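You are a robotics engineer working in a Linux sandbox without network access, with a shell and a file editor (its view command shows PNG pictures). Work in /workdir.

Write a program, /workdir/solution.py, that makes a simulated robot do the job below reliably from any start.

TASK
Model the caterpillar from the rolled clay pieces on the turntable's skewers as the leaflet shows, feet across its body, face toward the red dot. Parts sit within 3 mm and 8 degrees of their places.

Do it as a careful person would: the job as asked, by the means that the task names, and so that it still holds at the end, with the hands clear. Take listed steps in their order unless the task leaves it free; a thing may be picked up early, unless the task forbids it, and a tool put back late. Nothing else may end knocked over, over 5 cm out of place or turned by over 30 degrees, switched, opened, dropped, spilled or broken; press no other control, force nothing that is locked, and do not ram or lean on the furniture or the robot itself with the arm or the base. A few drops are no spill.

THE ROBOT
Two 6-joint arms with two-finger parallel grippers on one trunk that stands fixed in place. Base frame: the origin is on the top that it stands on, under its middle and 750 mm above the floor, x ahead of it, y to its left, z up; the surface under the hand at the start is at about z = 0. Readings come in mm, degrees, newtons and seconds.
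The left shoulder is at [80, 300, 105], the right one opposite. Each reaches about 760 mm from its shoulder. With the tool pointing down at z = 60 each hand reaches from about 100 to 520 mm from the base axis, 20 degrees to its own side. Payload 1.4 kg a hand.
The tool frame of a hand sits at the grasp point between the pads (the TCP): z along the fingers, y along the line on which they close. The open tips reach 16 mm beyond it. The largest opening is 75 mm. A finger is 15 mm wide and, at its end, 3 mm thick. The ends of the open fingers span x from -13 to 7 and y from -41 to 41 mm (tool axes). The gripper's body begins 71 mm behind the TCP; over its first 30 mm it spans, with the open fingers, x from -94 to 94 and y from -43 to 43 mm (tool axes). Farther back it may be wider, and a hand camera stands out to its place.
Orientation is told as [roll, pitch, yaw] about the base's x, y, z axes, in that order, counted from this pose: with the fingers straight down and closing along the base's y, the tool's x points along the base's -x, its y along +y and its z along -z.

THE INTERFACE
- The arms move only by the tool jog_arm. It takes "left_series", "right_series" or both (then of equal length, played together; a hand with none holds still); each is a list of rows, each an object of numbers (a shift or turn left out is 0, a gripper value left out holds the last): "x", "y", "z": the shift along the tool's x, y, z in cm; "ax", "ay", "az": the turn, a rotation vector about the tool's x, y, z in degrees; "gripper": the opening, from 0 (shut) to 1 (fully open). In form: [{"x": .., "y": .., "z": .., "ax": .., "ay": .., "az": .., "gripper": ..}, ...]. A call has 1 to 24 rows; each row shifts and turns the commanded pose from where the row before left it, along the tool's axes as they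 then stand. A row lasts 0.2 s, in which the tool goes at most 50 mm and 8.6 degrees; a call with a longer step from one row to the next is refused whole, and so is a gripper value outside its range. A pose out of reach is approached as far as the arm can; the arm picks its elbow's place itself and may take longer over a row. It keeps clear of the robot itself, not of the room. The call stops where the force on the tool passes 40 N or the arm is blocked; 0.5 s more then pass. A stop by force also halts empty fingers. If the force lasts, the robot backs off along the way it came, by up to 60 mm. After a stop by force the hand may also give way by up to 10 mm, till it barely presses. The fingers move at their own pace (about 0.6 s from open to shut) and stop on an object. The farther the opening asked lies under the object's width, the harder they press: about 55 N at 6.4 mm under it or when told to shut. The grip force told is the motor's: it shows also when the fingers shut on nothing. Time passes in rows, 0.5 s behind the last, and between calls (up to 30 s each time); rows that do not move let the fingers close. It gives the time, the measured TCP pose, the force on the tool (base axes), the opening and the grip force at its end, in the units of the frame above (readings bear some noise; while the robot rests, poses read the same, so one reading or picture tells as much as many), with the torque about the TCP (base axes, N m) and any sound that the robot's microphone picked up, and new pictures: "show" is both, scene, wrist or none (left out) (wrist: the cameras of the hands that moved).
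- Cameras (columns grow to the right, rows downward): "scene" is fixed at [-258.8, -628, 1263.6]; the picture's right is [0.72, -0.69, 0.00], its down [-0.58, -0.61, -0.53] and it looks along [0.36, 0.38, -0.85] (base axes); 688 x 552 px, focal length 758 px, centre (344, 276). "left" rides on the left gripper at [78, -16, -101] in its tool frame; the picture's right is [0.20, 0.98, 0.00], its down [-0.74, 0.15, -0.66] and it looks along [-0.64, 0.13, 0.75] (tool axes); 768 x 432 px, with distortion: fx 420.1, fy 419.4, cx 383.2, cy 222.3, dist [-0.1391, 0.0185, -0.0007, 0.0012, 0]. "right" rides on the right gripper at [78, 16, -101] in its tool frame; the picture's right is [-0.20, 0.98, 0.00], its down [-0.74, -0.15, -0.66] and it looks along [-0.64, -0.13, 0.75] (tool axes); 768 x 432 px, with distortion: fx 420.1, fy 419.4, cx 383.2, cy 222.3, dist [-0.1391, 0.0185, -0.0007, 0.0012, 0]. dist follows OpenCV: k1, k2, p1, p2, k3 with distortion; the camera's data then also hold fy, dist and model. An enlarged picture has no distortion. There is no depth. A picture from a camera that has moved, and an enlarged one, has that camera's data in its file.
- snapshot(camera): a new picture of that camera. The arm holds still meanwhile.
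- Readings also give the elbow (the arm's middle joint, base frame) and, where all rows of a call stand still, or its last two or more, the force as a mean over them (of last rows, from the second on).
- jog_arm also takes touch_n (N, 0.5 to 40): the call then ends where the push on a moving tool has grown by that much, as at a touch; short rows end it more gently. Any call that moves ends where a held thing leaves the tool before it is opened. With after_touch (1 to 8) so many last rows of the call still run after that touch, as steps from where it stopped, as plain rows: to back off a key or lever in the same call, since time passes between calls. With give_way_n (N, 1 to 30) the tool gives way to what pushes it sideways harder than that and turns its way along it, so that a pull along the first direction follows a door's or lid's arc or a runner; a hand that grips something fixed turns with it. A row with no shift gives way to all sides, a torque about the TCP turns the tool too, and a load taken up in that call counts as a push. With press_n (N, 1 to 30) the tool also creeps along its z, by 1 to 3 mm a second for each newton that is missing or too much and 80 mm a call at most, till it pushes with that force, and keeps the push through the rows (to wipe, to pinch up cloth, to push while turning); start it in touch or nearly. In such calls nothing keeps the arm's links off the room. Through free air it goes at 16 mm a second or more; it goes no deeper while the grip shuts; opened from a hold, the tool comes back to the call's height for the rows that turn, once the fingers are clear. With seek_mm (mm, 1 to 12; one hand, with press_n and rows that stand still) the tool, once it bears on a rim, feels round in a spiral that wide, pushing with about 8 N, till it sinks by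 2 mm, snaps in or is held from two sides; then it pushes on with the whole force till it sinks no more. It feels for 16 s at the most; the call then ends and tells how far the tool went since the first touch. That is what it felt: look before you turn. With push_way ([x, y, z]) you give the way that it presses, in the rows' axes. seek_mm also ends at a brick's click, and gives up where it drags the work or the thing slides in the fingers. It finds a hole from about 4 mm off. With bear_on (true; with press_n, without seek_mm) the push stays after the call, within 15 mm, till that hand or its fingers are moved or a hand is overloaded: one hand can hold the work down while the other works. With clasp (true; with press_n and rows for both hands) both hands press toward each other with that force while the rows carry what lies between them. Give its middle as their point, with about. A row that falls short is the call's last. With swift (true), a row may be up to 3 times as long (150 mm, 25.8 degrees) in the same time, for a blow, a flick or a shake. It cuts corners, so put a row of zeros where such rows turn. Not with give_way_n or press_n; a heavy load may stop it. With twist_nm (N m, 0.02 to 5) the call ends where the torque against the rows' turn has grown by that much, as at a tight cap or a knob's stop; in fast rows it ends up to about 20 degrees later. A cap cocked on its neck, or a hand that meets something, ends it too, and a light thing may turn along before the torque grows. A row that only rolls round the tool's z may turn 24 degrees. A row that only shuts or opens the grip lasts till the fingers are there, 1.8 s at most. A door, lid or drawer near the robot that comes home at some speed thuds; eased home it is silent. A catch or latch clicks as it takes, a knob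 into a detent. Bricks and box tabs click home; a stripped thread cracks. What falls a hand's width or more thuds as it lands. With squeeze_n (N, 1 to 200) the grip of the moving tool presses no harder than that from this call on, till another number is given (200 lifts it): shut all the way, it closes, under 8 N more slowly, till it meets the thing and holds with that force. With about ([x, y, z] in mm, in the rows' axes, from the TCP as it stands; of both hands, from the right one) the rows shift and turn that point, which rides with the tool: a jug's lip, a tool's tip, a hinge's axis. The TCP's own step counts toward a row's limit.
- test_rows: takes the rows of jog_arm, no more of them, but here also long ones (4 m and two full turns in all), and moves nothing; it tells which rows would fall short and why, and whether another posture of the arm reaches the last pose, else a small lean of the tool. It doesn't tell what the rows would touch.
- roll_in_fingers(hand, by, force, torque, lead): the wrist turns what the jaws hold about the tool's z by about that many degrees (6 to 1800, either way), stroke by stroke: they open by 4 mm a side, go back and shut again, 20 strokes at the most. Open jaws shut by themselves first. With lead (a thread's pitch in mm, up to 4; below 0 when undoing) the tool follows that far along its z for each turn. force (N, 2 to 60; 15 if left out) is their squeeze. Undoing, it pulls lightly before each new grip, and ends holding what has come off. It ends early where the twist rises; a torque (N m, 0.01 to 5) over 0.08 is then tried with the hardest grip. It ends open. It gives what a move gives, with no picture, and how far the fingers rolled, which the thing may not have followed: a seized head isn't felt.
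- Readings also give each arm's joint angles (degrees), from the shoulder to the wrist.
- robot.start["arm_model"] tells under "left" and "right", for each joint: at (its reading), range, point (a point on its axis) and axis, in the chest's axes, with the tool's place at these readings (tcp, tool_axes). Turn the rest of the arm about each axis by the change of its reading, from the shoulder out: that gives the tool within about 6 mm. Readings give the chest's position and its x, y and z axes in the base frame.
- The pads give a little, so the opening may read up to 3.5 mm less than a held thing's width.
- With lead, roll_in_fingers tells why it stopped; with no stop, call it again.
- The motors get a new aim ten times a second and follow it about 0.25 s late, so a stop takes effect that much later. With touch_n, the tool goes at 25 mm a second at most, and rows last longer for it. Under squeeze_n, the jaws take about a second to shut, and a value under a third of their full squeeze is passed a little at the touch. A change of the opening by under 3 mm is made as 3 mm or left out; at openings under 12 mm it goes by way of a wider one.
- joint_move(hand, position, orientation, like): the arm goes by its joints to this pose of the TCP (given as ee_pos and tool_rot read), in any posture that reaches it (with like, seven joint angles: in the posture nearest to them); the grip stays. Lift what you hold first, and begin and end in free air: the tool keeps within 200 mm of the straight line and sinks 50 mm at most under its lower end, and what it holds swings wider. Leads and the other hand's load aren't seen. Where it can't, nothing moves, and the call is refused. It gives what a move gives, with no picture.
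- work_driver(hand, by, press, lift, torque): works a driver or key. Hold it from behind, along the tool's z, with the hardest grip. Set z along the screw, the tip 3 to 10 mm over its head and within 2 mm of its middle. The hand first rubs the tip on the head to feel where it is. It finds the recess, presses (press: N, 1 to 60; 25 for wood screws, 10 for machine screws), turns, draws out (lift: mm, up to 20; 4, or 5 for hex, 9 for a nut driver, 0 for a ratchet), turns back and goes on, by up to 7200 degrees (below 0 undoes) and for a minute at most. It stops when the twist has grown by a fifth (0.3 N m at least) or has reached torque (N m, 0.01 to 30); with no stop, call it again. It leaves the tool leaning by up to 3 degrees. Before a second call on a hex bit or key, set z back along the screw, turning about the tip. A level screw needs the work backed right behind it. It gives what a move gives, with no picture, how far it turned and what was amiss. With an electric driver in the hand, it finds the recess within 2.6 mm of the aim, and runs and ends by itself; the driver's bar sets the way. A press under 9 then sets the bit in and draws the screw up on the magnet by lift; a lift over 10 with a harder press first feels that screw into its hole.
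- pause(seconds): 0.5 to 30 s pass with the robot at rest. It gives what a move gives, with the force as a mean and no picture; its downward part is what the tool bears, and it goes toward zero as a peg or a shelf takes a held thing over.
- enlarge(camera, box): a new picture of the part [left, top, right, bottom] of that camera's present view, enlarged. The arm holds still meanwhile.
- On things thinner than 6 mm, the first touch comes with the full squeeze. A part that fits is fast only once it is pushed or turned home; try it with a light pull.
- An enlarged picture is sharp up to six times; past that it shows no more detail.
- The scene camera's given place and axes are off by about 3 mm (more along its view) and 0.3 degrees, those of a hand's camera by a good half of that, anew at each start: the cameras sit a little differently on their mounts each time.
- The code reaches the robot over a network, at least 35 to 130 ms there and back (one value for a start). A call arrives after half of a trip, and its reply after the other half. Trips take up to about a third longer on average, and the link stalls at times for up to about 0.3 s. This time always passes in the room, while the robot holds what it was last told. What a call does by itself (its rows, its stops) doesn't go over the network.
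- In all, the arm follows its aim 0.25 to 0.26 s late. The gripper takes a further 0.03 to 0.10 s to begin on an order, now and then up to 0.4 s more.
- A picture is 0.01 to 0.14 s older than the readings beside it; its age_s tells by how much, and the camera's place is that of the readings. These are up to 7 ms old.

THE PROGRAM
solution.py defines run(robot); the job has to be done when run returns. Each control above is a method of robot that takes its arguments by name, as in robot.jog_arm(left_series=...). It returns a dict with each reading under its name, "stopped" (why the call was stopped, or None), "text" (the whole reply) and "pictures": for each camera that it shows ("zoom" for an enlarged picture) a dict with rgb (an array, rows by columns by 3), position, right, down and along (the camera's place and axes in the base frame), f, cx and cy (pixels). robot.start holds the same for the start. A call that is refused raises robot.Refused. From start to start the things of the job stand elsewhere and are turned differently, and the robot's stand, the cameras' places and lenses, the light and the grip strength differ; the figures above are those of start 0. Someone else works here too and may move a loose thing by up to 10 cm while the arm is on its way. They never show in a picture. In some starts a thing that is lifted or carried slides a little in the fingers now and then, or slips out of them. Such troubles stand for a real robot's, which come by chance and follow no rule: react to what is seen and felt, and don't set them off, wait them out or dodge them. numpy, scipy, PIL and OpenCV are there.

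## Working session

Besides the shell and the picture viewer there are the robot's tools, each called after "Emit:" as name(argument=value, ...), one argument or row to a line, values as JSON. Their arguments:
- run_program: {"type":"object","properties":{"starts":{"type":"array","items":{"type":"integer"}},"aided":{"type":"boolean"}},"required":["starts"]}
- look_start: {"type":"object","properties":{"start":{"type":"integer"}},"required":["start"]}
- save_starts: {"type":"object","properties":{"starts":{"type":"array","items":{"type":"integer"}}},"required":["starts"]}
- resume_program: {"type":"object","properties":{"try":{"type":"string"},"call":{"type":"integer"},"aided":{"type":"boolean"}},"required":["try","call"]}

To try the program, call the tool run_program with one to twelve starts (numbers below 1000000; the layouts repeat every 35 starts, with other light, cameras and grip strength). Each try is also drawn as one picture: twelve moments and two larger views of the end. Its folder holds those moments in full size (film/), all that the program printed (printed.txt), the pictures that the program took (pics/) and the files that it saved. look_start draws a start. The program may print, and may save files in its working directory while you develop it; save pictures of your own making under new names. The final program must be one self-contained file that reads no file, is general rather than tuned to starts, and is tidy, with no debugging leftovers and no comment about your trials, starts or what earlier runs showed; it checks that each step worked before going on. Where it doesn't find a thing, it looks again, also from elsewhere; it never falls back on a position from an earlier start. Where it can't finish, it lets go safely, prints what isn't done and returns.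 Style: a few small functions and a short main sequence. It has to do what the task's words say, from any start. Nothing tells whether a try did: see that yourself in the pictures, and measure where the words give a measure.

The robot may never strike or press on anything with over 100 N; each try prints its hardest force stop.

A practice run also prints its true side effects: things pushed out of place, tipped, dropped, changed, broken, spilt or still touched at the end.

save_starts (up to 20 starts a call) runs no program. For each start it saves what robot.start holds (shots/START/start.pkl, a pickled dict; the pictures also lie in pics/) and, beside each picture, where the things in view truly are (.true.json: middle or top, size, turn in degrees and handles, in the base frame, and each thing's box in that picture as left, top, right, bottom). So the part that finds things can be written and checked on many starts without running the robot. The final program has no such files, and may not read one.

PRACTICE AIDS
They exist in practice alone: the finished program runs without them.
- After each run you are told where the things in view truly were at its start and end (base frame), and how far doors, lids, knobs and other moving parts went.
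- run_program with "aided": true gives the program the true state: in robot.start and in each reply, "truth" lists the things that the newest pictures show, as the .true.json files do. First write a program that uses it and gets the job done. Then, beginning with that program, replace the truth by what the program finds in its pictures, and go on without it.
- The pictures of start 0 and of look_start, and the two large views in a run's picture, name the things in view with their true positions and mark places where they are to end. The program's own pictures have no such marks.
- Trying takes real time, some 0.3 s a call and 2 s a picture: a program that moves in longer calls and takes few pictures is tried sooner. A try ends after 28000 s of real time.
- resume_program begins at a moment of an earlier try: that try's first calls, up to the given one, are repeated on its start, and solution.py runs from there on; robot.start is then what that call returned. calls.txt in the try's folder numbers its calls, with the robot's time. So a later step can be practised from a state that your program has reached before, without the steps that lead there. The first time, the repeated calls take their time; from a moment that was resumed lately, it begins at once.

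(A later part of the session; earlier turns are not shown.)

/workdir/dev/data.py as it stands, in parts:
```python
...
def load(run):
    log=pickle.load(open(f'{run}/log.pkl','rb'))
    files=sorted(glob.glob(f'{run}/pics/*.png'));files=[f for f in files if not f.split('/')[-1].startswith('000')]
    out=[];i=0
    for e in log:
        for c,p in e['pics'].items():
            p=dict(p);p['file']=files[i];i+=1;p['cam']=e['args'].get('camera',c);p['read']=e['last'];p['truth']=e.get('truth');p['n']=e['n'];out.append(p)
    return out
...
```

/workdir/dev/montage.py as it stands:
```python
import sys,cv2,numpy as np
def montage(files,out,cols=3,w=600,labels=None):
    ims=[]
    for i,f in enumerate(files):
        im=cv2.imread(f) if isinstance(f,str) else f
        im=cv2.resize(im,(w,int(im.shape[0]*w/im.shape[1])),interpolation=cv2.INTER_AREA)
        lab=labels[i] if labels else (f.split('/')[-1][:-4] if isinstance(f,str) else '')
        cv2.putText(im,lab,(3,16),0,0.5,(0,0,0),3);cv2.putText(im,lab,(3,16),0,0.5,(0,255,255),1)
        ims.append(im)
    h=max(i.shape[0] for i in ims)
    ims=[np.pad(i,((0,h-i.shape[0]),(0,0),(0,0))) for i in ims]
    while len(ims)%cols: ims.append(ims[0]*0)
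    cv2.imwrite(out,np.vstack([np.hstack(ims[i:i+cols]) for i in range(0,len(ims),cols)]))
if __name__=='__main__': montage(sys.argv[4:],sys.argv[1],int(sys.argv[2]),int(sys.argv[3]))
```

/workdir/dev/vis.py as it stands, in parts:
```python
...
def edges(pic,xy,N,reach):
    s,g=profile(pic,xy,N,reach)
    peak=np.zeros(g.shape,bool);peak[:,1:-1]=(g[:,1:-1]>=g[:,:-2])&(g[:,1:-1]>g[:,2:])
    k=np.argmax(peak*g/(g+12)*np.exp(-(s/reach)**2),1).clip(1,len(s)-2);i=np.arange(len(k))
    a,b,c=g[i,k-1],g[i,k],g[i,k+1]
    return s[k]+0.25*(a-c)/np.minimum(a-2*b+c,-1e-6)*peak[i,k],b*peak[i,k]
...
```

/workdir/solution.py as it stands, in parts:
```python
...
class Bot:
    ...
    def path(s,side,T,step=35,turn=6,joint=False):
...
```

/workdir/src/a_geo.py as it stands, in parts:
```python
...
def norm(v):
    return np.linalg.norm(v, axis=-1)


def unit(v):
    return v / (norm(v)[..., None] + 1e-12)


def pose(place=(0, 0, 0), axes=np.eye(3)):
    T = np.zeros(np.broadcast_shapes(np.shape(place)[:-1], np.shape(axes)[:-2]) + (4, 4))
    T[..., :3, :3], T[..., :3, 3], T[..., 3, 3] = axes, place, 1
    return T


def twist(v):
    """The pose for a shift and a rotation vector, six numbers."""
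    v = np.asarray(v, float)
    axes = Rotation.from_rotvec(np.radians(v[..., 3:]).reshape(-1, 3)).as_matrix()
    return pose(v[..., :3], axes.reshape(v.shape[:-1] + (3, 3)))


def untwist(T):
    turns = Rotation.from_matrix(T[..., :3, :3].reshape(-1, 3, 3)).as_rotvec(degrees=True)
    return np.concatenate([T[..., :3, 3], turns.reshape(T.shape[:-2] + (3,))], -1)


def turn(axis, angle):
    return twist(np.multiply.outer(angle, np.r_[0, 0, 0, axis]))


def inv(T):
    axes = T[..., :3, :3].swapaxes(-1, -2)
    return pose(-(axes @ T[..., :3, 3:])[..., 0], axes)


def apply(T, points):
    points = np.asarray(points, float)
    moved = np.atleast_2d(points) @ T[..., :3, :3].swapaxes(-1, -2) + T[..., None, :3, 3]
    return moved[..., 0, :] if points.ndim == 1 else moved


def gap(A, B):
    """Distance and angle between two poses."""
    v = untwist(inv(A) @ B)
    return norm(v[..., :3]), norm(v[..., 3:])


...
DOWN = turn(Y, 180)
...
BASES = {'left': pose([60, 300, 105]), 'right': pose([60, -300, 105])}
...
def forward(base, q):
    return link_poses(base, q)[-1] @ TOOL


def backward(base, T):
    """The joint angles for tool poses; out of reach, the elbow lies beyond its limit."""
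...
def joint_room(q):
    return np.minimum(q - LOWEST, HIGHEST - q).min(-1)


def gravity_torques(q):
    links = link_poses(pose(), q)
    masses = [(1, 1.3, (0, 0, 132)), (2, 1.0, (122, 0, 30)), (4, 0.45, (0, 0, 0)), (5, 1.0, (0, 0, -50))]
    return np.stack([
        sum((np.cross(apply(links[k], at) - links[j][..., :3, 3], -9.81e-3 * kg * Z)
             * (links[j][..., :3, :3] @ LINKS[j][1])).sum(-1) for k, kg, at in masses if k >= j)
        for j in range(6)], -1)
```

```bash
cd /workdir; cat > src/b_vision.py <<'E'


# ---------------------------------------------------------------- fitting models to pictures

def lathe(profile, at=(0, 0, 0), count=48):
    """The points of (radius, height) rings round the z axis."""
    a = np.arange(count) * 2 * np.pi / count
    return np.vstack([np.c_[r * np.cos(a), r * np.sin(a), np.full(count, z)] for r, z in profile]) + at


def oval(radius, half_height, floor=-np.inf):
    return [(radius * np.cos(a), max(floor, half_height * np.sin(a)))
            for a in np.linspace(-np.pi / 2, np.pi / 2, 33)]


BEARINGS = np.vstack([lathe([(np.cos(a), np.sin(a)) for a in np.radians([-60, -30, 0, 30, 60])], count=16), Z, -Z])


class Shape:
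    """A convex solid, or a flat mark that shows only from the side it is facing."""

    def __init__(self, points, samples=40, facing=None):
        self.points, self.samples, self.facing = np.asarray(points, float), samples, facing
        self.extent = (self.points @ BEARINGS.T).max(0)

    def hides(self, eye, points, margin=0):
        along = (points - eye) @ BEARINGS.T + 1e-9
        t = (self.extent + margin - BEARINGS @ eye) / along
        return np.where(along < 0, t, 0).max(1) < np.where(along > 0, t, 1).min(1).clip(max=1)


class Picture:
    def __init__(self, shot, place, blockers=()):
        self.rgb, self.pose, self.blockers = shot['rgb'], place, list(blockers)
        self.f, self.centre = shot['f'], np.array([shot['cx'], shot['cy']])
        self.lab = cv2.cvtColor(cv2.GaussianBlur(np.float32(self.rgb) / 255, (0, 0), 0.8), cv2.COLOR_RGB2Lab)

    def pixels(self, points):
        seen = apply(inv(self.pose), points)
        return seen[..., :2] / np.maximum(seen[..., 2:], 1) * self.f + self.centre

    def rays(self, pixels):
        flat = (pixels - self.centre) / self.f
        return unit(np.concatenate([flat, np.ones_like(flat[..., :1])], -1)) @ self.pose[:3, :3].T

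    def shows(self, points):
        pixels = self.pixels(points)
        shown = ((pixels > 3) & (pixels < np.array(self.rgb.shape[1::-1]) - 4)).all(-1)
        for shapes, T in self.blockers:
            for shape in shapes:
                shown &= ~shape.hides(apply(inv(T), self.pose[:3, 3]), apply(inv(T), points), 1)
        return shown

    def colours(self, pixels):
        return cv2.remap(self.lab, np.float32(pixels), None, cv2.INTER_CUBIC, borderMode=cv2.BORDER_REPLICATE)

    def contrast(self, pixels, normals, reach):
        """The change of colour along short lines through the pixels."""
        steps = np.arange(-reach - 1, reach + 1.1, 0.5)
        colours = self.colours(pixels[:, None] + normals[:, None] * steps[:, None])
        return steps[2:-2], norm(colours[:, 4:] - colours[:, :-4])


def outline(picture, shapes, T):
    """Visible points on the model's contours, their outward normals in the picture and their shapes' numbers."""
    eye, rows = apply(inv(T), picture.pose[:3, 3]), [np.zeros((0, 6))]
    for i, shape in enumerate(shapes):
        if shape.facing is not None and unit(eye - shape.points.mean(0)) @ shape.facing < 0.2:
            continue
        pixels = picture.pixels(apply(T, shape.points))
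        hull = cv2.convexHull(np.float32(pixels), returnPoints=False)[:, 0]
        hull = np.r_[hull, hull[0]]
        sides = np.diff(pixels[hull], axis=0)
        way = np.r_[0, np.cumsum(norm(sides) + 1e-9)]
        at = (np.arange(shape.samples) + 0.5) * way[-1] / shape.samples
        points = np.transpose([np.interp(at, way, c) for c in shape.points[hull].T])
        normals = unit(sides)[np.searchsorted(way, at) - 1][:, ::-1] * [1, -1]
        shown = picture.shows(apply(T, points))
        for other in shapes:
            if other is not shape and other.facing is None:
                shown &= ~other.hides(eye, points, 0 if shape.facing is None else -1.5)
        rows.append(np.c_[points, normals, np.full(len(at), i)][shown])
    rows = np.vstack(rows)
    return rows[:, :3], rows[:, 3:5], rows[:, 5].astype(int)


def nearest_edges(picture, pixels, normals, reach):
    steps, change = picture.contrast(pixels, normals, reach)
    before, middle, after = change[:, :-2], change[:, 1:-1], change[:, 2:]
    peaks = middle * ((middle >= before) & (middle > after))
    best = np.arange(len(pixels)), np.argmax(peaks / (peaks + 12) * np.exp(-(steps[1:-1] / reach) ** 2), 1)
    fine = 0.25 * (before - after)[best] / np.minimum((before + after - 2 * middle)[best], -1e-6)
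    return pixels + normals * (steps[1:-1][best[1]] + fine.clip(-0.5, 0.5))[:, None], peaks[best]


def slide(picture, shapes, T, reach):
    """Shift the model across the view, by up to so many pixels, to where it best meets edges."""
    points, normals, _ = outline(picture, shapes, T)
    if len(points) < 10:
        return T
    steps, change = picture.contrast(picture.pixels(apply(T, points)), normals, reach * 1.5)
    shifts = np.mgrid[-reach:reach + 1, -reach:reach + 1].reshape(2, -1).T
    index = np.rint((shifts @ normals.T - steps[0]) * 2).astype(int).clip(0, len(steps) - 1)
    best = shifts[np.argmax((change / (change + 10))[np.arange(len(points)), index].sum(1))]
    depth = apply(inv(picture.pose) @ T, points.mean(0))[2]
    return pose(picture.pose[:3, :2] @ best * depth / picture.f) @ T


class Fit:
    """The pose at which a model's contours lie on the edges of some pictures, near a first guess."""

    def __init__(self, pictures, shapes, guess, spread, reaches=(12, 8, 5, 3, 3)):
        self.pose, prior = guess, np.diag(1 / np.repeat(spread, 6 // len(spread)) ** 2.0)
        self.certainty, self.hits, self.numbers = prior, np.zeros(0, bool), np.zeros(0, int)
        for reach in reaches:
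            contours = [(picture, *outline(picture, shapes, self.pose)) for picture in pictures]
            matches = [(picture, points, normals, numbers,
                        *nearest_edges(picture, picture.pixels(apply(self.pose, points)), normals, reach))
                       for picture, points, normals, numbers in contours if len(points)]
            for scale in reach / np.arange(3, 7) if matches else ():
                slopes, misses, strength, self.numbers = map(np.concatenate, zip(*[self.misses(*m) for m in matches]))
                weights = strength / (strength + 6) / (1 + (misses / scale) ** 2) ** 2 / (2 * scale) ** 2
                self.certainty = slopes.T @ (slopes * weights[:, None]) + prior
                pull = slopes.T @ (weights * misses) - prior @ untwist(inv(guess) @ self.pose)
                self.pose = self.pose @ twist(np.linalg.solve(self.certainty, pull))
                self.hits = (abs(misses) < reach / 3) & (strength > 3)
        self.quality = self.hits.sum() / max(len(self.hits), 25)

    def misses(self, picture, points, normals, numbers, edges, strength):
        relative = inv(picture.pose) @ self.pose
        seen = apply(relative, points)
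        flat = seen[:, :2] / seen[:, 2:]
        slopes = np.c_[normals, -(normals * flat).sum(1)] * picture.f / seen[:, 2:] @ relative[:3, :3]
        return (np.c_[slopes, np.radians(np.cross(points, slopes))],
                ((edges - flat * picture.f - picture.centre) * normals).sum(1), strength, numbers)
E
cat > src/x_test1.py <<'E'

import pickle
np.set_printoptions(precision=2,suppress=True,linewidth=200)
SKEWERS=np.array([(-58.1,-3.7,92.5),(-7.8,6.3,67.3),(37.4,2.2,60.9),(75.5,-8.0,54.9)])
TURNTABLE=[Shape(lathe([(112,0)],count=360),150,Z),Shape(lathe([(7.9,0.2)],(0,-92.5,0)),20,Z)]+[Shape(lathe([(2.35,0),(2.35,h-3),(1,h)],(x,y,0),24),70) for x,y,h in SKEWERS]
FINGER=[Shape([[x,y,z] for z,xs,ys in ((16,(-4,7),(0,3)),(-12,(-27,7),(0,7)),(-33,(-45,7),(0,14)),(-62,(-94,7),(0,21))) for x in xs for y in ys])]
FINGER2=[Shape(FINGER[0].points*[1,-1,1])]
PALM=[Shape([[x,y,z] for x in(-94,9) for y in(-65,65) for z in(-60,-100)])]
SPREAD=np.r_[6,6,1,.5,.7,.5, .8,.6,.6,2,2,2, .02,.1,.3,.6,5, 1.7,1.7,1.7,.17,.17,.17]
def camera_pose(shot): return pose(shot['position'],np.transpose([shot['right'],shot['down'],shot['along']]))
LOG=[]
class Arm:
    def __init__(s,robot,side):
        s.robot,s.side=robot,side;s.reply=robot.start;s.lens=robot.start['pictures'][side]
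        s.mount=inv(s.read())@camera_pose(s.lens);s.x=np.zeros(23);s.P=np.diag(SPREAD**2);s.truth=robot.start.get('truth')
    def read(s):
        return pose(s.reply[s.side+'_ee_pos'],Rotation.from_euler('xyz',s.reply[s.side+'_tool_rot'],degrees=True).as_matrix())@DOWN
    def sag(s,q,x): return x[...,6:12]+np.insert(x[...,12:17],0,0,-1)*gravity_torques(q)
    def tool(s,x=None):
        x=s.x if x is None else x
        q=backward(BASES[s.side],s.read())
        return forward(BASES[s.side]@twist(x[...,:6]),q+s.sag(q,x))
    def eye(s,x=None):
        x=s.x if x is None else x
        return s.tool(x)@s.mount@twist(x[...,17:])
    def joints(s,T):
        q=backward(BASES[s.side]@twist(s.x[:6]),T);return q-s.sag(q-s.x[6:12],s.x)
    @property
    def width(s): return s.reply[s.side+'_gripper_width']
    def jog(s,rows,**k):
        s.reply=s.robot.jog_arm(**{s.side+'_series':rows},**k)
        if s.reply.get('truth'): s.truth=s.reply['truth']
        if s.reply['stopped']: print('STOP',s.reply['stopped'])
        return not s.reply['stopped']
    def move(s,T,joint=False,step=40,tol=None,grip=None,**k):
        for attempt in range(6 if tol else 1):
            A=s.read();qb=s.joints(T);B=forward(BASES[s.side],qb)
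            if joint_room(qb)<0: print('UNREACH',qb)
            if attempt and gap(A,B)[0]<tol: break
            n=1
            while True:
                t=np.linspace(0,1,n+1)[:,None];qa=backward(BASES[s.side],A)
                Ts=forward(BASES[s.side],qa+(qb-qa)*t) if joint else A@twist(untwist(inv(A)@B)*t)
                v=untwist(inv(Ts[:-1])@Ts[1:])
                if norm(v[:,:3]).max()<step and norm(v[:,3:]).max()<8: break
                n+=1
            rows=[dict(zip(('x','y','z','ax','ay','az'),map(float,r/[10,10,10,1,1,1])),**({} if grip is None else {'gripper':float(grip)/75})) for r in v]
            for i in range(0,n,24):
                if not s.jog(rows[i:i+24],**k): return False
        return True
    def grip(s,w,**k): return s.jog([{'gripper':float(w)/75}],**k)
    def look(s,point=None,radius=40,tag=''):
        box=[0,0,768,432];L=s.lens
        if point is not None:
            p=apply(inv(s.eye()),point);xy=p[:2]/p[2];r2=xy@xy;u=xy*(1+L['dist'][0]*r2+L['dist'][1]*r2*r2)*L['f']+[L['cx'],L['cy']]
            half=np.clip(radius*L['f']/p[2],36,216)*np.array([16/9,1]);u=np.clip(u,half,[768,432]-half)
            box=[int(v) for v in (*(u-half),*(u+half))]
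        r=s.robot.enlarge(camera=s.side,box=box);shot=r['pictures']['zoom']
        if r.get('truth'): s.truth=r['truth']
        T=s.tool();w=s.width
        pic=Picture(shot,s.eye(),[(FINGER,T@pose([0,w/2,0])),(FINGER2,T@pose([0,-w/2,0])),(PALM,T)])
        n=len(LOG);cv2.imwrite(f'v{n:03d}_{tag}.png',shot['rgb'][:,:,::-1])
        LOG.append(dict(file=f'v{n:03d}_{tag}.png',tag=tag,f=shot['f'],cx=shot['cx'],cy=shot['cy'],eye=s.eye(),tool=T,width=w,side=s.side,truth=r.get('truth'),read=s.read(),mount=s.mount))
        pickle.dump(LOG,open('log.pkl','wb'))
        return pic
    def learn(s,fit,TT):
        seen=inv(s.eye())@fit.pose
        noise=np.linalg.inv(fit.certainty)+np.diag(np.r_[.6,.6,.4,.1,.1,.15]**2)
        x0=s.x
        for i in range(3):
            r=untwist(inv(TT)@s.eye(s.x+np.vstack([np.zeros(23),np.eye(23)*1e-3]))@seen)
            H=(r[1:]-r[0]).T/1e-3;K=s.P@H.T@np.linalg.inv(H@s.P@H.T+noise)
            if i==0: print('innovation',r[0],fit.quality)
            s.x=x0-K@(r[0]+H@(x0-s.x))
        s.P=s.P-K@H@s.P
    def things(s,name): return [t for t in s.truth if name in t['name']]
def orient(az,pitch,side=0): return turn(Z,az)@turn(Y,-np.asarray(pitch))@turn(X,side)@DOWN
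def calibrate(arm,TT):
    b=BASES[arm.side][:3,3];c=TT[:3,3];az=np.degrees(np.arctan2(c[1]-b[1],c[0]-b[0]))
    for da,pitch,side,roll,h in ((0,35,0,0,190),(0,45,0,60,190),(0,35,25,-60,200),(0,35,-25,0,180),(0,55,-20,80,220),(0,25,0,-80,170),(0,50,20,0,240)):
        R=orient(az,pitch,side)@turn(Z,roll)
        view=(R@arm.mount)[:3,:3]@unit(np.array([0,-.25,1]))
        T=pose(c+[0,0,20]-view*(h+70))@R@pose(-arm.mount[:3,3])
        if joint_room(arm.joints(T))<4 or T[2,3]<165: print('skip',T[:3,3],arm.joints(T));continue
        arm.move(T,joint=True)
        pic=arm.look(tag='cal')
        fit=Fit([pic],TURNTABLE,slide(pic,TURNTABLE,TT,45),[20,6])
        if fit.quality>.6: arm.learn(fit,TT)
        else: print('bad',fit.quality)
    print(arm.x)
def run(robot):
    arm=Arm(robot,'left')
    truth=robot.start['truth']
    t=[t for t in truth if 'turntable' in t['name']][0]
    TT=pose([*t['centre'][:2],46])@turn(Z,t['yaw'])
    calibrate(arm,TT)
    b=BASES['left'][:3,3]
    feet=sorted([t for t in truth if 'feet' in t['name'] and t['tilt']==0],key=lambda t:-t['centre'][0])
    jobs=[(feet[0],1,6.5),([t for t in truth if 'red clay ball' in t['name']][0],1,13+22),(feet[1],2,6.5),([t for t in truth if 'cream' in t['name']][0],2,13+18)]
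    for t,k,seat in jobs:
        c=np.array(t['centre'],float);print('=====',t)
        azp=np.degrees(np.arctan2(c[1]-b[1],c[0]-b[0]))
        s=apply(TT,SKEWERS[k]);azq=np.degrees(np.arctan2(s[1]-b[1],s[0]-b[0]))
        best=None
        isf='feet' in t['name']
        for pitch in (20,25,30,15,10,0):
          for az in ([t['yaw']+90,t['yaw']-90] if isf else [azp]):
            for aq in ([0,180] if isf else [-90,-60,-45]):
                depth=(11.5 if isf else 8)
                A=pose(c)@orient(az,pitch)@pose([0,0,-depth]);B=pose(s+[0,0,t['size'][2]/2+8])@orient(aq,pitch)@pose([0,0,-depth])
                sc=min(joint_room(arm.joints(A)),joint_room(arm.joints(pose([0,0,60])@A)),joint_room(arm.joints(B)),12)
                if best is None or sc>best[0]: best=(sc,A,B,pitch)
        sc,A,B,pitch=best;print(sc,pitch)
        w=t['size'][0]
        up=arm.tool();up[2,3]=max(up[2,3],170);arm.move(up) if joint_room(arm.joints(up))>2 else None
        hi=pose([0,0,150])@A
        hi=hi@turn(Y,0)
        q=arm.joints(A);q[1]-=22
        arm.move(forward(BASES['left'],q),joint=True,grip=w+16)
        arm.look(c,45,'far')
        arm.move(pose([0,0,40])@A,tol=1);arm.look(c,35,'pre')
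        arm.move(A,step=15,tol=.7);arm.look(c,35,'at')
        arm.grip(0,squeeze_n=5);print('width',arm.width,arm.reply['left_gripper_force']);arm.look(c,35,'shut')
        arm.move(pose([0,0,40])@A);print('width',arm.width,arm.reply['left_gripper_force'])
        held=inv(A)@pose(c)
        arm.look((arm.tool()@held)[:3,3],35,'held')
        arm.move(forward(BASES['left'],q),joint=True)
        q=arm.joints(B);q[1]-=5
        arm.move(forward(BASES['left'],q),joint=True)
        arm.move(B,tol=1)
        pic=arm.look(tag='hover');fit=Fit([pic],TURNTABLE,TT,[3,1],(8,5,3,3));print('tt',fit.quality,untwist(inv(TT)@fit.pose))
        B=pose(apply(fit.pose,SKEWERS[k])-s)@B
        arm.move(B,tol=.5);arm.look(s,50,'hover2')
        drop=B[2,3]-(46+seat+(B[2,3]-s[2]-t['size'][2]/2-8))
        for d in np.arange(8,drop+7,8).clip(0,drop-1):
            ok=arm.move(pose([0,0,-d])@B,step=5,touch_n=8)
            print(round(d,1),arm.tool()[:3,3]-(pose([0,0,-d])@B)[:3,3],np.array(arm.reply['left_wrist_force']),arm.width)
            if 15<d<33 or not ok: arm.look((arm.tool()@held)[:3,3],50,f'down{int(d)}')
            if not ok: break
        arm.look((arm.tool()@held)[:3,3],50,'seat')
        arm.grip(w+8);arm.look((arm.tool()@held)[:3,3],50,'open')
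        arm.move(B);arm.look(s,70,'after');print(arm.things(t['name']))
E
cat src/a_geo.py src/b_vision.py src/x_test1.py > solution.py; python3 -c "import solution"
```

```text
(no output)
```

Emit:
run_program(
  starts=[17],
  aided=true,
)

```text
start 17: the program ran to its end; ended at 149 s after 186 calls; force stops 0; side effects: none; picture: runs/011_start17/film.png
truly, at the start (base frame, mm): modelling turntable middle [376.0, 44.0, 74.0], turned -90.0 degrees; pair of clay feet middle [467.0, 234.0, 17.0], turned -94.0 degrees; grey clay ball middle [202.0, 247.0, 34.0], turned -75.0 degrees; pair of clay feet middle [510.0, 280.0, 17.0], turned 95.0 degrees; red clay ball middle [428.0, 409.0, 32.0], turned 174.0 degrees; yellow clay bobble middle [210.0, -327.0, 19.0], turned 134.0 degrees; pair of clay feet middle [191.0, 129.0, 14.0], turned -137.0 degrees; cream clay ball middle [291.0, 308.0, 29.0], turned -69.0 degrees; yellow clay bobble middle [295.0, -327.0, 19.0], turned -77.0 degrees; pair of clay feet middle [358.0, 317.0, 17.0], turned 162.0 degrees; brown clay ball middle [205.0, 397.0, 25.0], turned -48.0 degrees; yellow clay bobble middle [357.0, -348.0, 19.0], turned -163.0 degrees; blue clay collar middle [197.0, -154.0, 16.0], turned 36.0 degrees; green clay head middle [322.0, -211.0, 35.0], turned -63.0 degrees; red clay feeler middle [525.0, -243.0, 6.0], turned 9.0 degrees; caterpillar ware board middle [356.0, 44.0, 12.0], turned -90.0 degrees
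truly, at the end (base frame, mm): modelling turntable middle [376.0, 44.0, 74.0], turned -90.0 degrees; pair of clay feet middle [377.0, 7.0, 53.0], turned -89.0 degrees; grey clay ball middle [202.0, 247.0, 34.0], turned -75.0 degrees; pair of clay feet middle [381.0, 52.0, 53.0], turned 89.0 degrees; red clay ball middle [382.0, 53.0, 81.0], turned 91.0 degrees; yellow clay bobble middle [210.0, -327.0, 19.0], turned 134.0 degrees; pair of clay feet middle [190.0, 129.0, 14.0], turned -138.0 degrees; cream clay ball middle [378.0, 7.0, 78.0], turned -131.0 degrees; yellow clay bobble middle [295.0, -327.0, 19.0], turned -78.0 degrees; pair of clay feet middle [358.0, 317.0, 17.0], turned 162.0 degrees; brown clay ball middle [205.0, 397.0, 25.0], turned -48.0 degrees; yellow clay bobble middle [357.0, -348.0, 19.0], turned -163.0 degrees; blue clay collar middle [197.0, -154.0, 16.0], turned 36.0 degrees; green clay head middle [322.0, -211.0, 35.0], turned -63.0 degrees; red clay feeler middle [525.0, -243.0, 6.0], turned 9.0 degrees; caterpillar ware board middle [356.0, 44.0, 12.0], turned -90.0 degrees
312056738 [-2.71 -0.04 -1.16 -0.51 -0.09 -0.12]
8.0 [ 1.72 -1.09  1.61] [-1.  -1.4  0.4] 45.1
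16.0 [ 1.03 -1.75 -3.22] [ 0.4 -1.8  0.9] 45.1
24.0 [ 1.   -1.43  2.2 ] [ 2.2 -3.3 -0.3] 45.1
32.0 [ 1.24 -1.7   1.8 ] [-2.1  1.3 -1.7] 45.1
40.0 [ 1.3  -1.48  2.39] [ 1.4 -1.3  1.2] 45.1
48.0 [ 1.57 -1.05  1.86] [ 0.8 -1.5  0.5] 45.1
56.0 [ 1.21 -1.23 -0.14] [-0.2 -0.1 -1.2] 45.1
61.3 [ 1.11 -1.01  2.25] [ 0.7 -0.8  0.4] 45.1
[{'name': 'red clay ball', 'centre': [382.0, 53.0, 81.0], 'size': [46.0, 46.0, 44.0], 'yaw': 93.0, 'tilt': 0, 'foot_top_z': [59.0, 103.0]}]
===== {'name': 'pair of clay feet', 'centre': [467.0, 234.0, 17.0], 'size': [20.0, 53.0, 13.0], 'yaw': -94.0, 'tilt': 0, 'foot_top_z': [10.0, 23.0]}
12 20
width 19.2 6.2
width 19.2 5.9
tt 0.7164179104477612 [-1.17 -0.73 -0.1  -0.2  -0.13 -0.23]
8.0 [ 1.49 -1.01  2.57] [ 0.1 -0.5  0.1] 19.2
16.0 [2.33 0.54 0.22] [-0.1  0.2  1. ] 19.2
24.0 [ 1.66 -0.12 -3.19] [ 2.6 -1.3  0.1] 19.2
32.0 [ 1.56 -0.38 -0.26] [0.1 0.  1.8] 19.2
40.0 [ 1.11 -0.56  0.76] [ 1.6 -0.3  0.4] 19.2
48.0 [ 0.87 -0.42  1.58] [ 0.2  1.4 -1.8] 19.2
56.0 [ 0.63 -0.41  3.15] [ 2.2 -0.9  1.6] 19.2
64.0 [ 0.29 -0.78  3.06] [1.2 0.2 1.4] 19.2
67.9 [-0.04 -0.76  2.18] [ 1.5 -0.4  2.4] 19.2
[{'name': 'pair of clay feet', 'centre': [377.0, 7.0, 53.0], 'size': [20.0, 53.0, 13.0], 'yaw': -89.0, 'tilt': 0, 'foot_top_z': [46.0, 59.0]}, {'name': 'pair of clay feet', 'centre': [381.0, 52.0, 53.0], 'size': [20.0, 53.0, 13.0], 'yaw': 89.0, 'tilt': 0, 'foot_top_z': [46.0, 59.0]}, {'name': 'pair of clay feet', 'centre': [190.0, 129.0, 14.0], 'size': [20.0, 53.0, 13.0], 'yaw': -138.0, 'tilt': 30, 'foot_top_z': [-3.0, 32.0]}, {'name': 'pair of clay feet', 'centre': [358.0, 317.0, 17.0], 'size': [20.0, 53.0, 13.0], 'yaw': 162.0, 'tilt': 0, 'foot_top_z': [10.0, 23.0]}]
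===== {'name': 'cream clay ball', 'centre': [291.0, 308.0, 29.0], 'size': [40.0, 40.0, 37.0], 'yaw': -69.0, 'tilt': 0, 'foot_top_z': [10.0, 47.0]}
12 20
width 39.0 9.1
width 39.0 9.4
tt 0.4605263157894737 [-1.28  1.   -0.96 -0.44  0.79  0.48]
8.0 [-0.91  0.35 -0.71] [-0.6  1.9 -1.6] 39.0
16.0 [0.47 0.39 1.41] [ 1.1 -0.3 -0.3] 39.0
24.0 [ 0.31 -0.18  0.59] [ 0.7 -1.   0. ] 39.0
32.0 [-0.14  0.06 -1.52] [ 1.3 -0.8 -0.6] 39.0
40.0 [-0.18 -0.43  2.37] [ 1.4  0.  -0.3] 39.0
48.0 [0.39 0.11 2.18] [ 0.  -0.8 -0.1] 39.0
55.4 [ 0.04 -0.16  1.9 ] [0.  0.5 1.5] 39.0
[{'name': 'cream clay ball', 'centre': [378.0, 7.0, 78.0], 'size': [40.0, 40.0, 37.0], 'yaw': -131.0, 'tilt': 0, 'foot_top_z': [59.0, 96.0]}]
```

```bash
cd /workdir/runs/011_start17; head -42 printed.txt | cut -c1-250; python3 ../../dev/montage.py ../../viz/m.png 4 480 $(ls v0*.png | sed -n '8,35p')
```

```text
skip [288.17 104.71 151.2 ] [-40.94 -16.11 116.52  44.61   1.11   1.58]
skip [308.06 136.55 140.01] [-41.66 -29.66 135.43  29.27   1.87 -58.12]
skip [257.84  15.23 147.59] [-66.45  -2.09 106.36  55.97  37.92  88.59]
skip [332.15 137.45 139.59] [-15.36  -2.76 109.24  51.09 -36.56 -24.15]
skip [346.57 196.47 125.23] [  -1.63  -27.05  142.53   27.67  -47.66 -111.13]
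innovation [-6.31  2.54 -1.01 -0.28  2.23 -2.3 ] 0.7371134020618557
skip [204.96  90.05 122.77] [-77.22 -23.44 132.76  41.71  46.07  31.81]
[-7.18  1.3  -0.28 -0.03 -0.    0.03  0.06 -0.06  0.25 -1.83 -0.55  2.67 -0.    0.04 -0.03 -0.    0.    0.83 -0.48  0.23  0.01 -0.   -0.05]
===== {'name': 'pair of clay feet', 'centre': [510.0, 280.0, 17.0], 'size': [20.0, 53.0, 13.0], 'yaw': 95.0, 'tilt': 0, 'foot_top_z': [10.0, 23.0]}
12 20
width 19.2 6.3
width 19.2 6.0
tt 0.900990099009901 [-1.05 -1.44 -0.88 -0.53 -0.06 -0.23]
8.0 [-0.09  0.08  1.56] [ 0.4 -1.6 -1. ] 19.2
16.0 [0.86 0.11 1.37] [0.4 0.3 0. ] 19.2
24.0 [0.93 0.96 0.48] [ 0.9 -0.1  0. ] 19.2
32.0 [-0.13 -0.23  1.08] [ 1.5  0.5 -0.2] 19.2
40.0 [ 0.04 -0.61  3.07] [ 0.3  0.4 -0.3] 19.2
48.0 [ 0.5  -0.16 -2.27] [-2.6  1.7 -1.3] 19.2
56.0 [ 0.28 -0.15  1.74] [0.6 0.6 0.2] 19.2
64.0 [-0.5  -0.42 -1.93] [ 0.5 -0.7  0.5] 19.2
72.0 [-0.02  0.21  0.79] [ 0.4 -0.2  0.5] 19.2
74.3 [-0.23 -0.19  2.4 ] [-0.7  0.8  0.4] 19.2
[{'name': 'pair of clay feet', 'centre': [467.0, 234.0, 17.0], 'size': [20.0, 53.0, 13.0], 'yaw': -94.0, 'tilt': 0, 'foot_top_z': [10.0, 23.0]}, {'name': 'pair of clay feet', 'centre': [381.0, 52.0, 53.0], 'size': [20.0, 53.0, 13.0], 'yaw': 90.0, 'ti
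===== {'name': 'red clay ball', 'centre': [428.0, 409.0, 32.0], 'size': [46.0, 46.0, 44.0], 'yaw': 174.0, 'tilt': 0, 'foot_top_z': [10.0, 54.0]}
12 20
width 45.4 6.3
width 45.4 7.0
tt 0.8439716312056738 [-2.71 -0.04 -1.16 -0.51 -0.09 -0.12]
8.0 [ 1.72 -1.09  1.61] [-1.  -1.4  0.4] 45.1
16.0 [ 1.03 -1.75 -3.22] [ 0.4 -1.8  0.9] 45.1
24.0 [ 1.   -1.43  2.2 ] [ 2.2 -3.3 -0.3] 45.1
32.0 [ 1.24 -1.7   1.8 ] [-2.1  1.3 -1.7] 45.1
40.0 [ 1.3  -1.48  2.39] [ 1.4 -1.3  1.2] 45.1
48.0 [ 1.57 -1.05  1.86] [ 0.8 -1.5  0.5] 45.1
56.0 [ 1.21 -1.23 -0.14] [-0.2 -0.1 -1.2] 45.1
61.3 [ 1.11 -1.01  2.25] [ 0.7 -0.8  0.4] 45.1
[{'name': 'red clay ball', 'centre': [382.0, 53.0, 81.0], 'size': [46.0, 46.0, 44.0], 'yaw': 93.0, 'tilt': 0, 'foot_top_z': [59.0, 103.0]}]
===== {'name': 'pair of clay feet', 'centre': [467.0, 234.0, 17.0], 'size': [20.0, 53.0, 13.0], 'yaw': -94.0, 'tilt': 0, 'foot_top_z': [10.0, 23.0]}
12 20
width 19.2 6.2
width 19.2 5.9
```

View /workdir/viz/m.png

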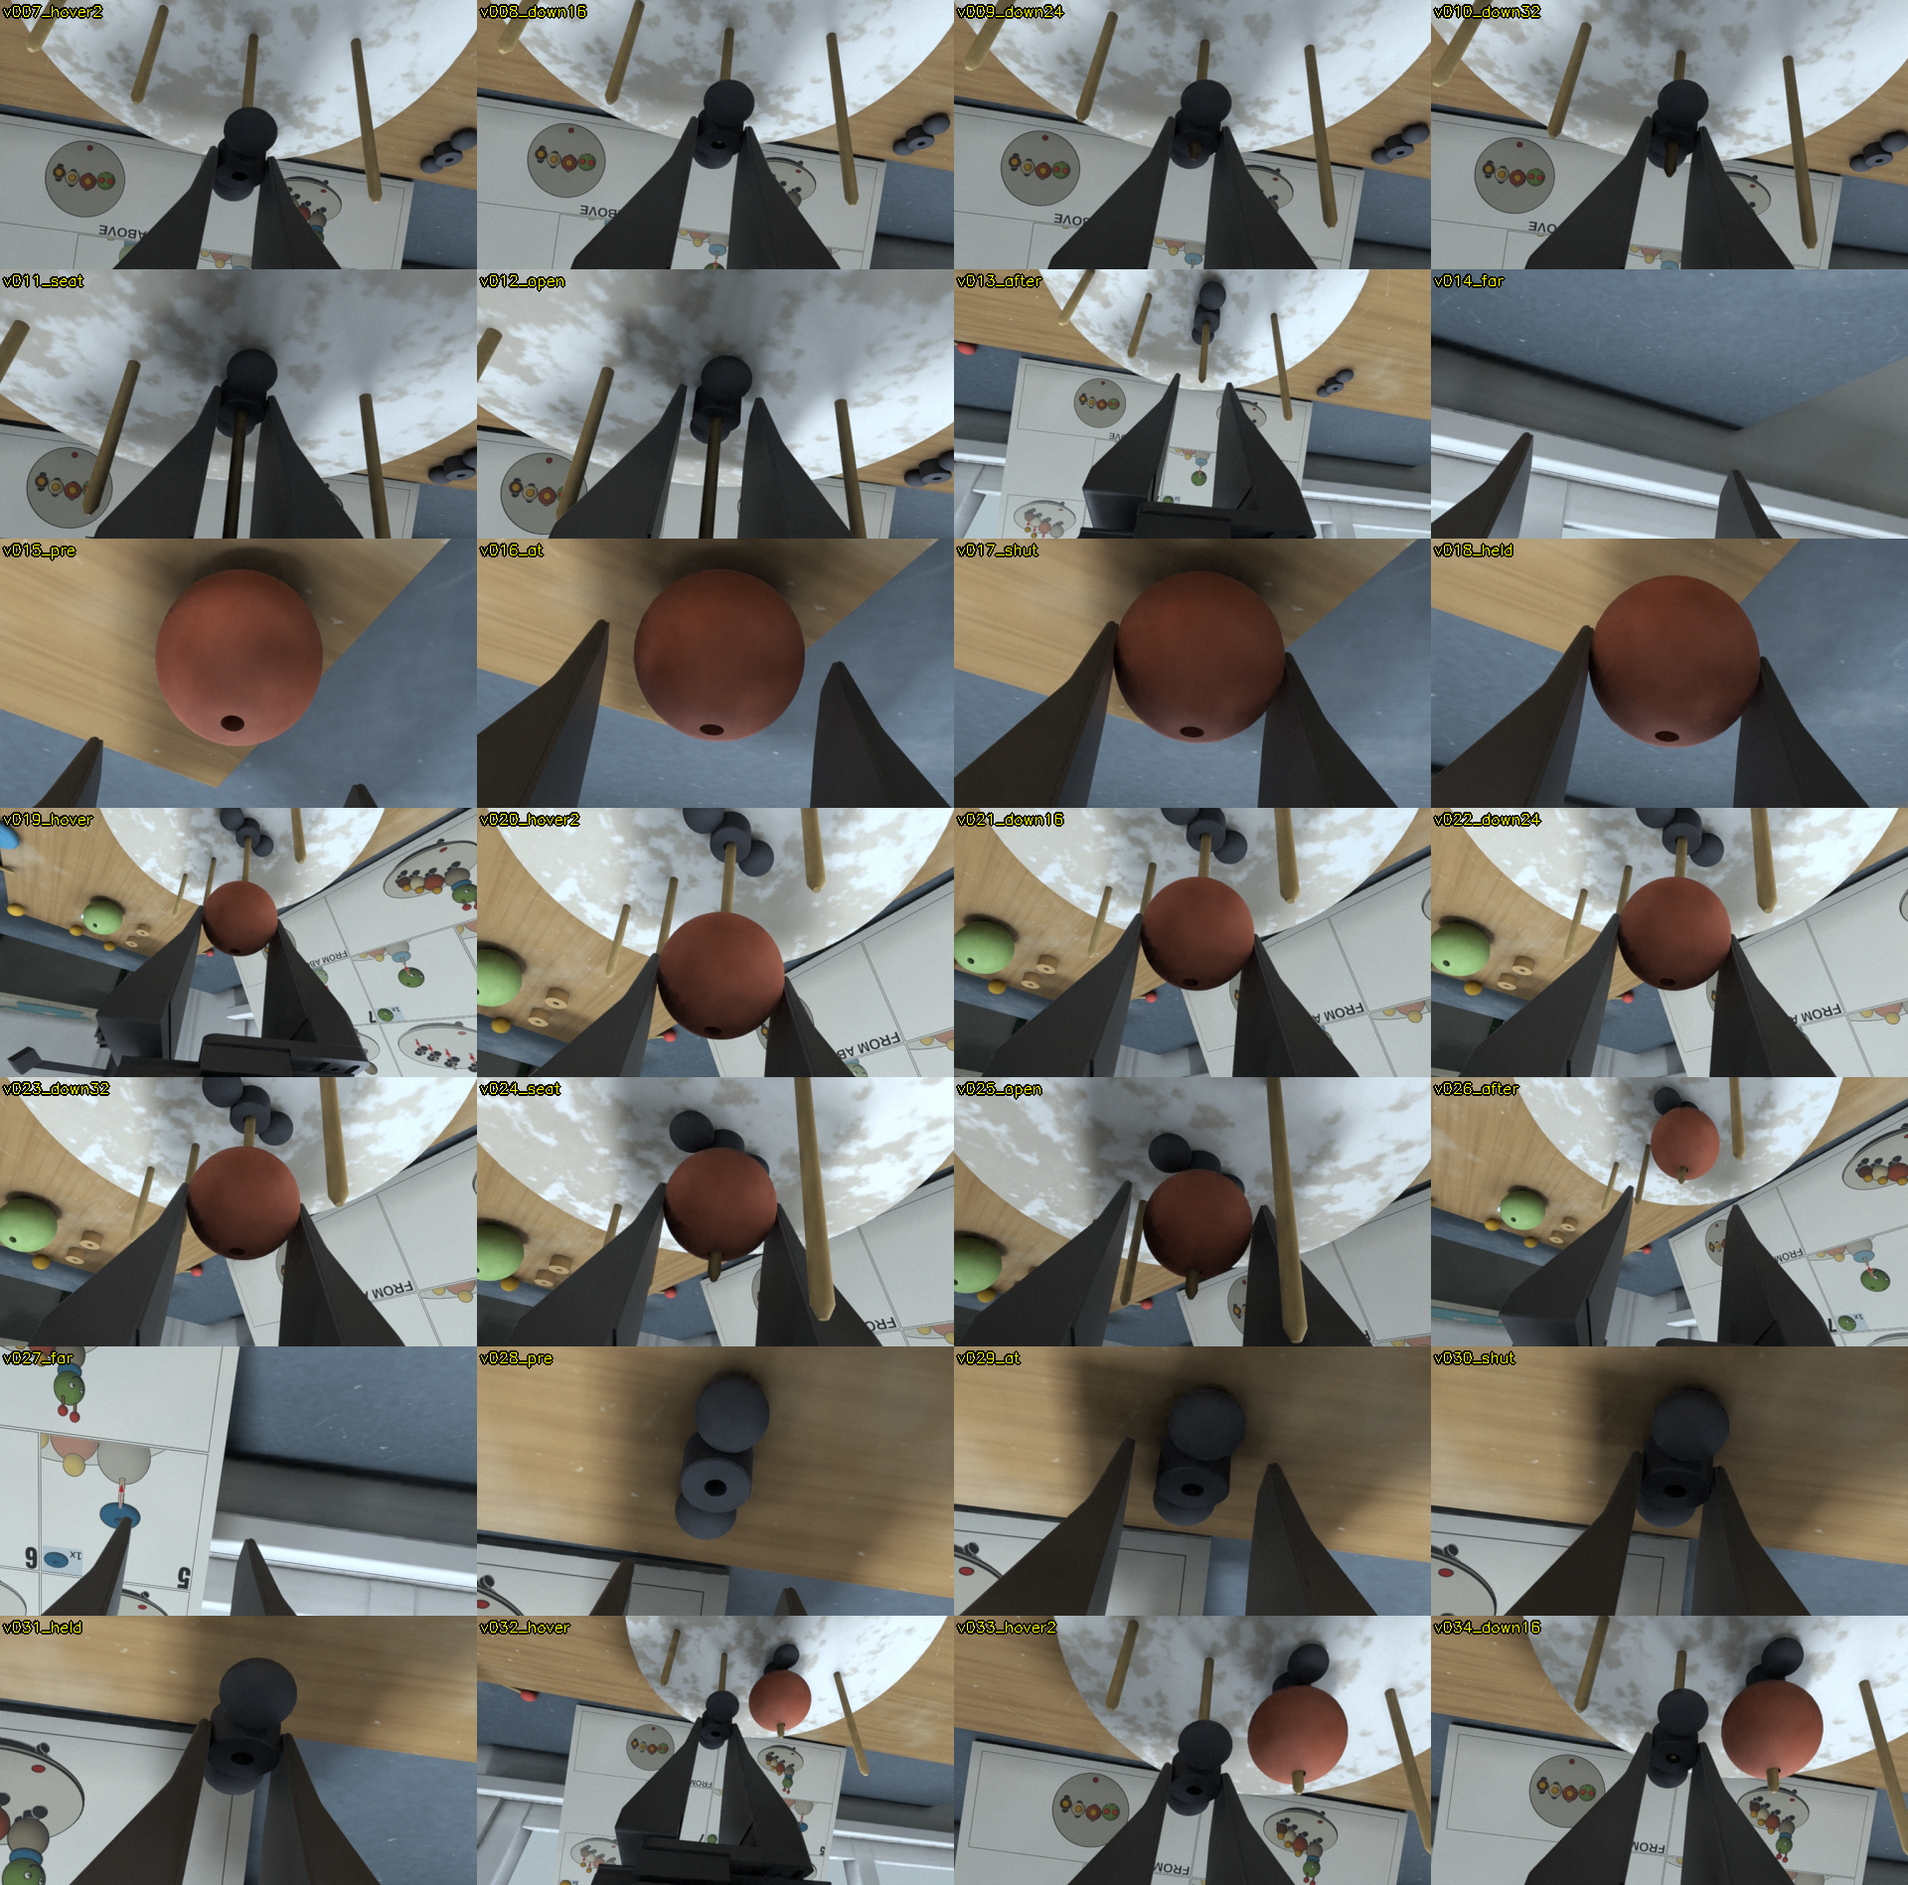

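```bash
cd /workdir
cat > /tmp/t.py <<'E'
import sys;sys.path[:0]=['/workdir/dev','/workdir/src']
import pickle,cv2,numpy as np
for i in range(4):
    d=pickle.load(open(f'/workdir/runs/007_start24/leaf{i}.pkl','rb'))
    print(type(d), [type(x) for x in d] if isinstance(d,(list,tuple)) else d.keys())
E
python3 /tmp/t.py; ls runs/007_start24/pics/*.png | tail -12; tail -32 runs/007_start24/solution.py
```

```text
<class 'dict'> dict_keys(['position', 'right', 'down', 'along', 'f', 'cx', 'cy', 'age_s', 'rgb'])
<class 'dict'> dict_keys(['position', 'right', 'down', 'along', 'f', 'cx', 'cy', 'age_s', 'rgb'])
<class 'dict'> dict_keys(['position', 'right', 'down', 'along', 'f', 'cx', 'cy', 'age_s', 'rgb'])
<class 'dict'> dict_keys(['position', 'right', 'down', 'along', 'f', 'cx', 'cy', 'age_s', 'rgb'])
runs/007_start24/pics/015_right.png
runs/007_start24/pics/018_zoom.png
runs/007_start24/pics/019_right.png
runs/007_start24/pics/023_right.png
runs/007_start24/pics/024_zoom.png
runs/007_start24/pics/026_right.png
runs/007_start24/pics/027_zoom.png
runs/007_start24/pics/029_right.png
runs/007_start24/pics/030_zoom.png
runs/007_start24/pics/033_right.png
runs/007_start24/pics/034_zoom.png
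runs/007_start24/pics/036_zoom.png
        W,H=(688,552) if cam=='scene' else (768,432)
        h=w*H/W;u=np.clip(uv[0],w/2,W-w/2);v=np.clip(uv[1],h/2,H-h/2)
        return s.call('enlarge',camera=cam,box=[int(u-w/2),int(v-h/2),int(u+w/2),int(v+h/2)])['pictures']['zoom']
    def things(s,name): return [t for t in s.truth if name in t['name']]
def run(robot):
    b=Bot(robot)
    c=robot.start['pictures']['scene']
    tt=np.array(b.things('turntable')[0]['centre'])
    b.move('left',fk('left',[40,0,100,80,0,0]),joint=True)
    # gripper views
    P=np.array([380,-480,230.])
    v=P-c['position'];v/=np.linalg.norm(v);az=np.degrees(np.arctan2(v[1],v[0]));el=np.degrees(np.arcsin(-v[2]))
    print(az,el)
    Ts=[]
    for k,(roll,g) in enumerate(((0,1),(90,1),(0,0),(90,0))):
        R=rot(Z,az)@rot(Y,-el)@R0@rot(Z,roll)
        T=pose(P,R);print(ik('right',T))
        b.move('right',T,joint=True,grip=g,fix=1)
        z=b.zoom('scene',proj(c,P-R[:,2]*110)[0],300)
        pickle.dump((z,b.T('right')),open(f'grip{k}.pkl','wb'))
        b.snap('right')
    b.move('right',pose([300,-330,200],rot(Y,-25)@R0),joint=True,grip=1)
    for k,(p,azz,t) in enumerate((([330,-290,200],10,25),([400,-300,180],0,30),([300,-220,200],0,20),([300,-340,200],30,20))):
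        T=pose(p,rot(Z,azz)@rot(Y,-t)@R0)
        b.move('right',T,joint=True)
        pic=b.snap('right')
        z=b.zoom('right',proj(pic,[520,tt[1]+36-105,45])[0],200)
        pickle.dump(z,open(f'leaf{k}.pkl','wb'))
    b.move('right',fk('right',[-40,0,100,80,0,0]),joint=True)
    z=b.zoom('scene',proj(c,tt)[0],190)
    pickle.dump(z,open(f'tt.pkl','wb'))
    b.save()
```

```bash
cd /workdir; cat > /tmp/t.py <<'E'
import pickle,cv2,numpy as np
out=[]
for i in (0,2):
    d=pickle.load(open(f'/workdir/runs/007_start24/leaf{i}.pkl','rb'))
    im=d['rgb'][:,:,::-1].copy();g=cv2.cvtColor(im,cv2.COLOR_BGR2GRAY)
    g=cv2.GaussianBlur(g,(0,0),1.5)
    m=(g<0.85*np.percentile(g,70)).astype(np.uint8)
    m=cv2.morphologyEx(m,cv2.MORPH_OPEN,np.ones((9,9),np.uint8))
    cs,_=cv2.findContours(m,cv2.RETR_EXTERNAL,cv2.CHAIN_APPROX_NONE)
    best=None
    for c in cs:
        if len(c)<200: continue
        e=cv2.fitEllipse(c);r=cv2.contourArea(c)/(np.pi*e[1][0]*e[1][1]/4)
        if .97<r<1.03: best=e
    print(best)
    if best is None: out.append(cv2.resize(im,(900,900)));continue
    (cx,cy),(a,b),t=best;t=np.radians(t);R=np.array([[np.cos(t),-np.sin(t)],[np.sin(t),np.cos(t)]])
    A=-R@np.diag([a/860,b/860])@R.T
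    M=np.c_[A,np.array([cx,cy])-A@[450,450]]
    out.append(cv2.warpAffine(im,M,(900,900),flags=cv2.INTER_CUBIC|cv2.WARP_INVERSE_MAP))
cv2.imwrite('/workdir/viz/m.png',np.hstack(out))
E
python3 /tmp/t.py
```

```text
None
None
```

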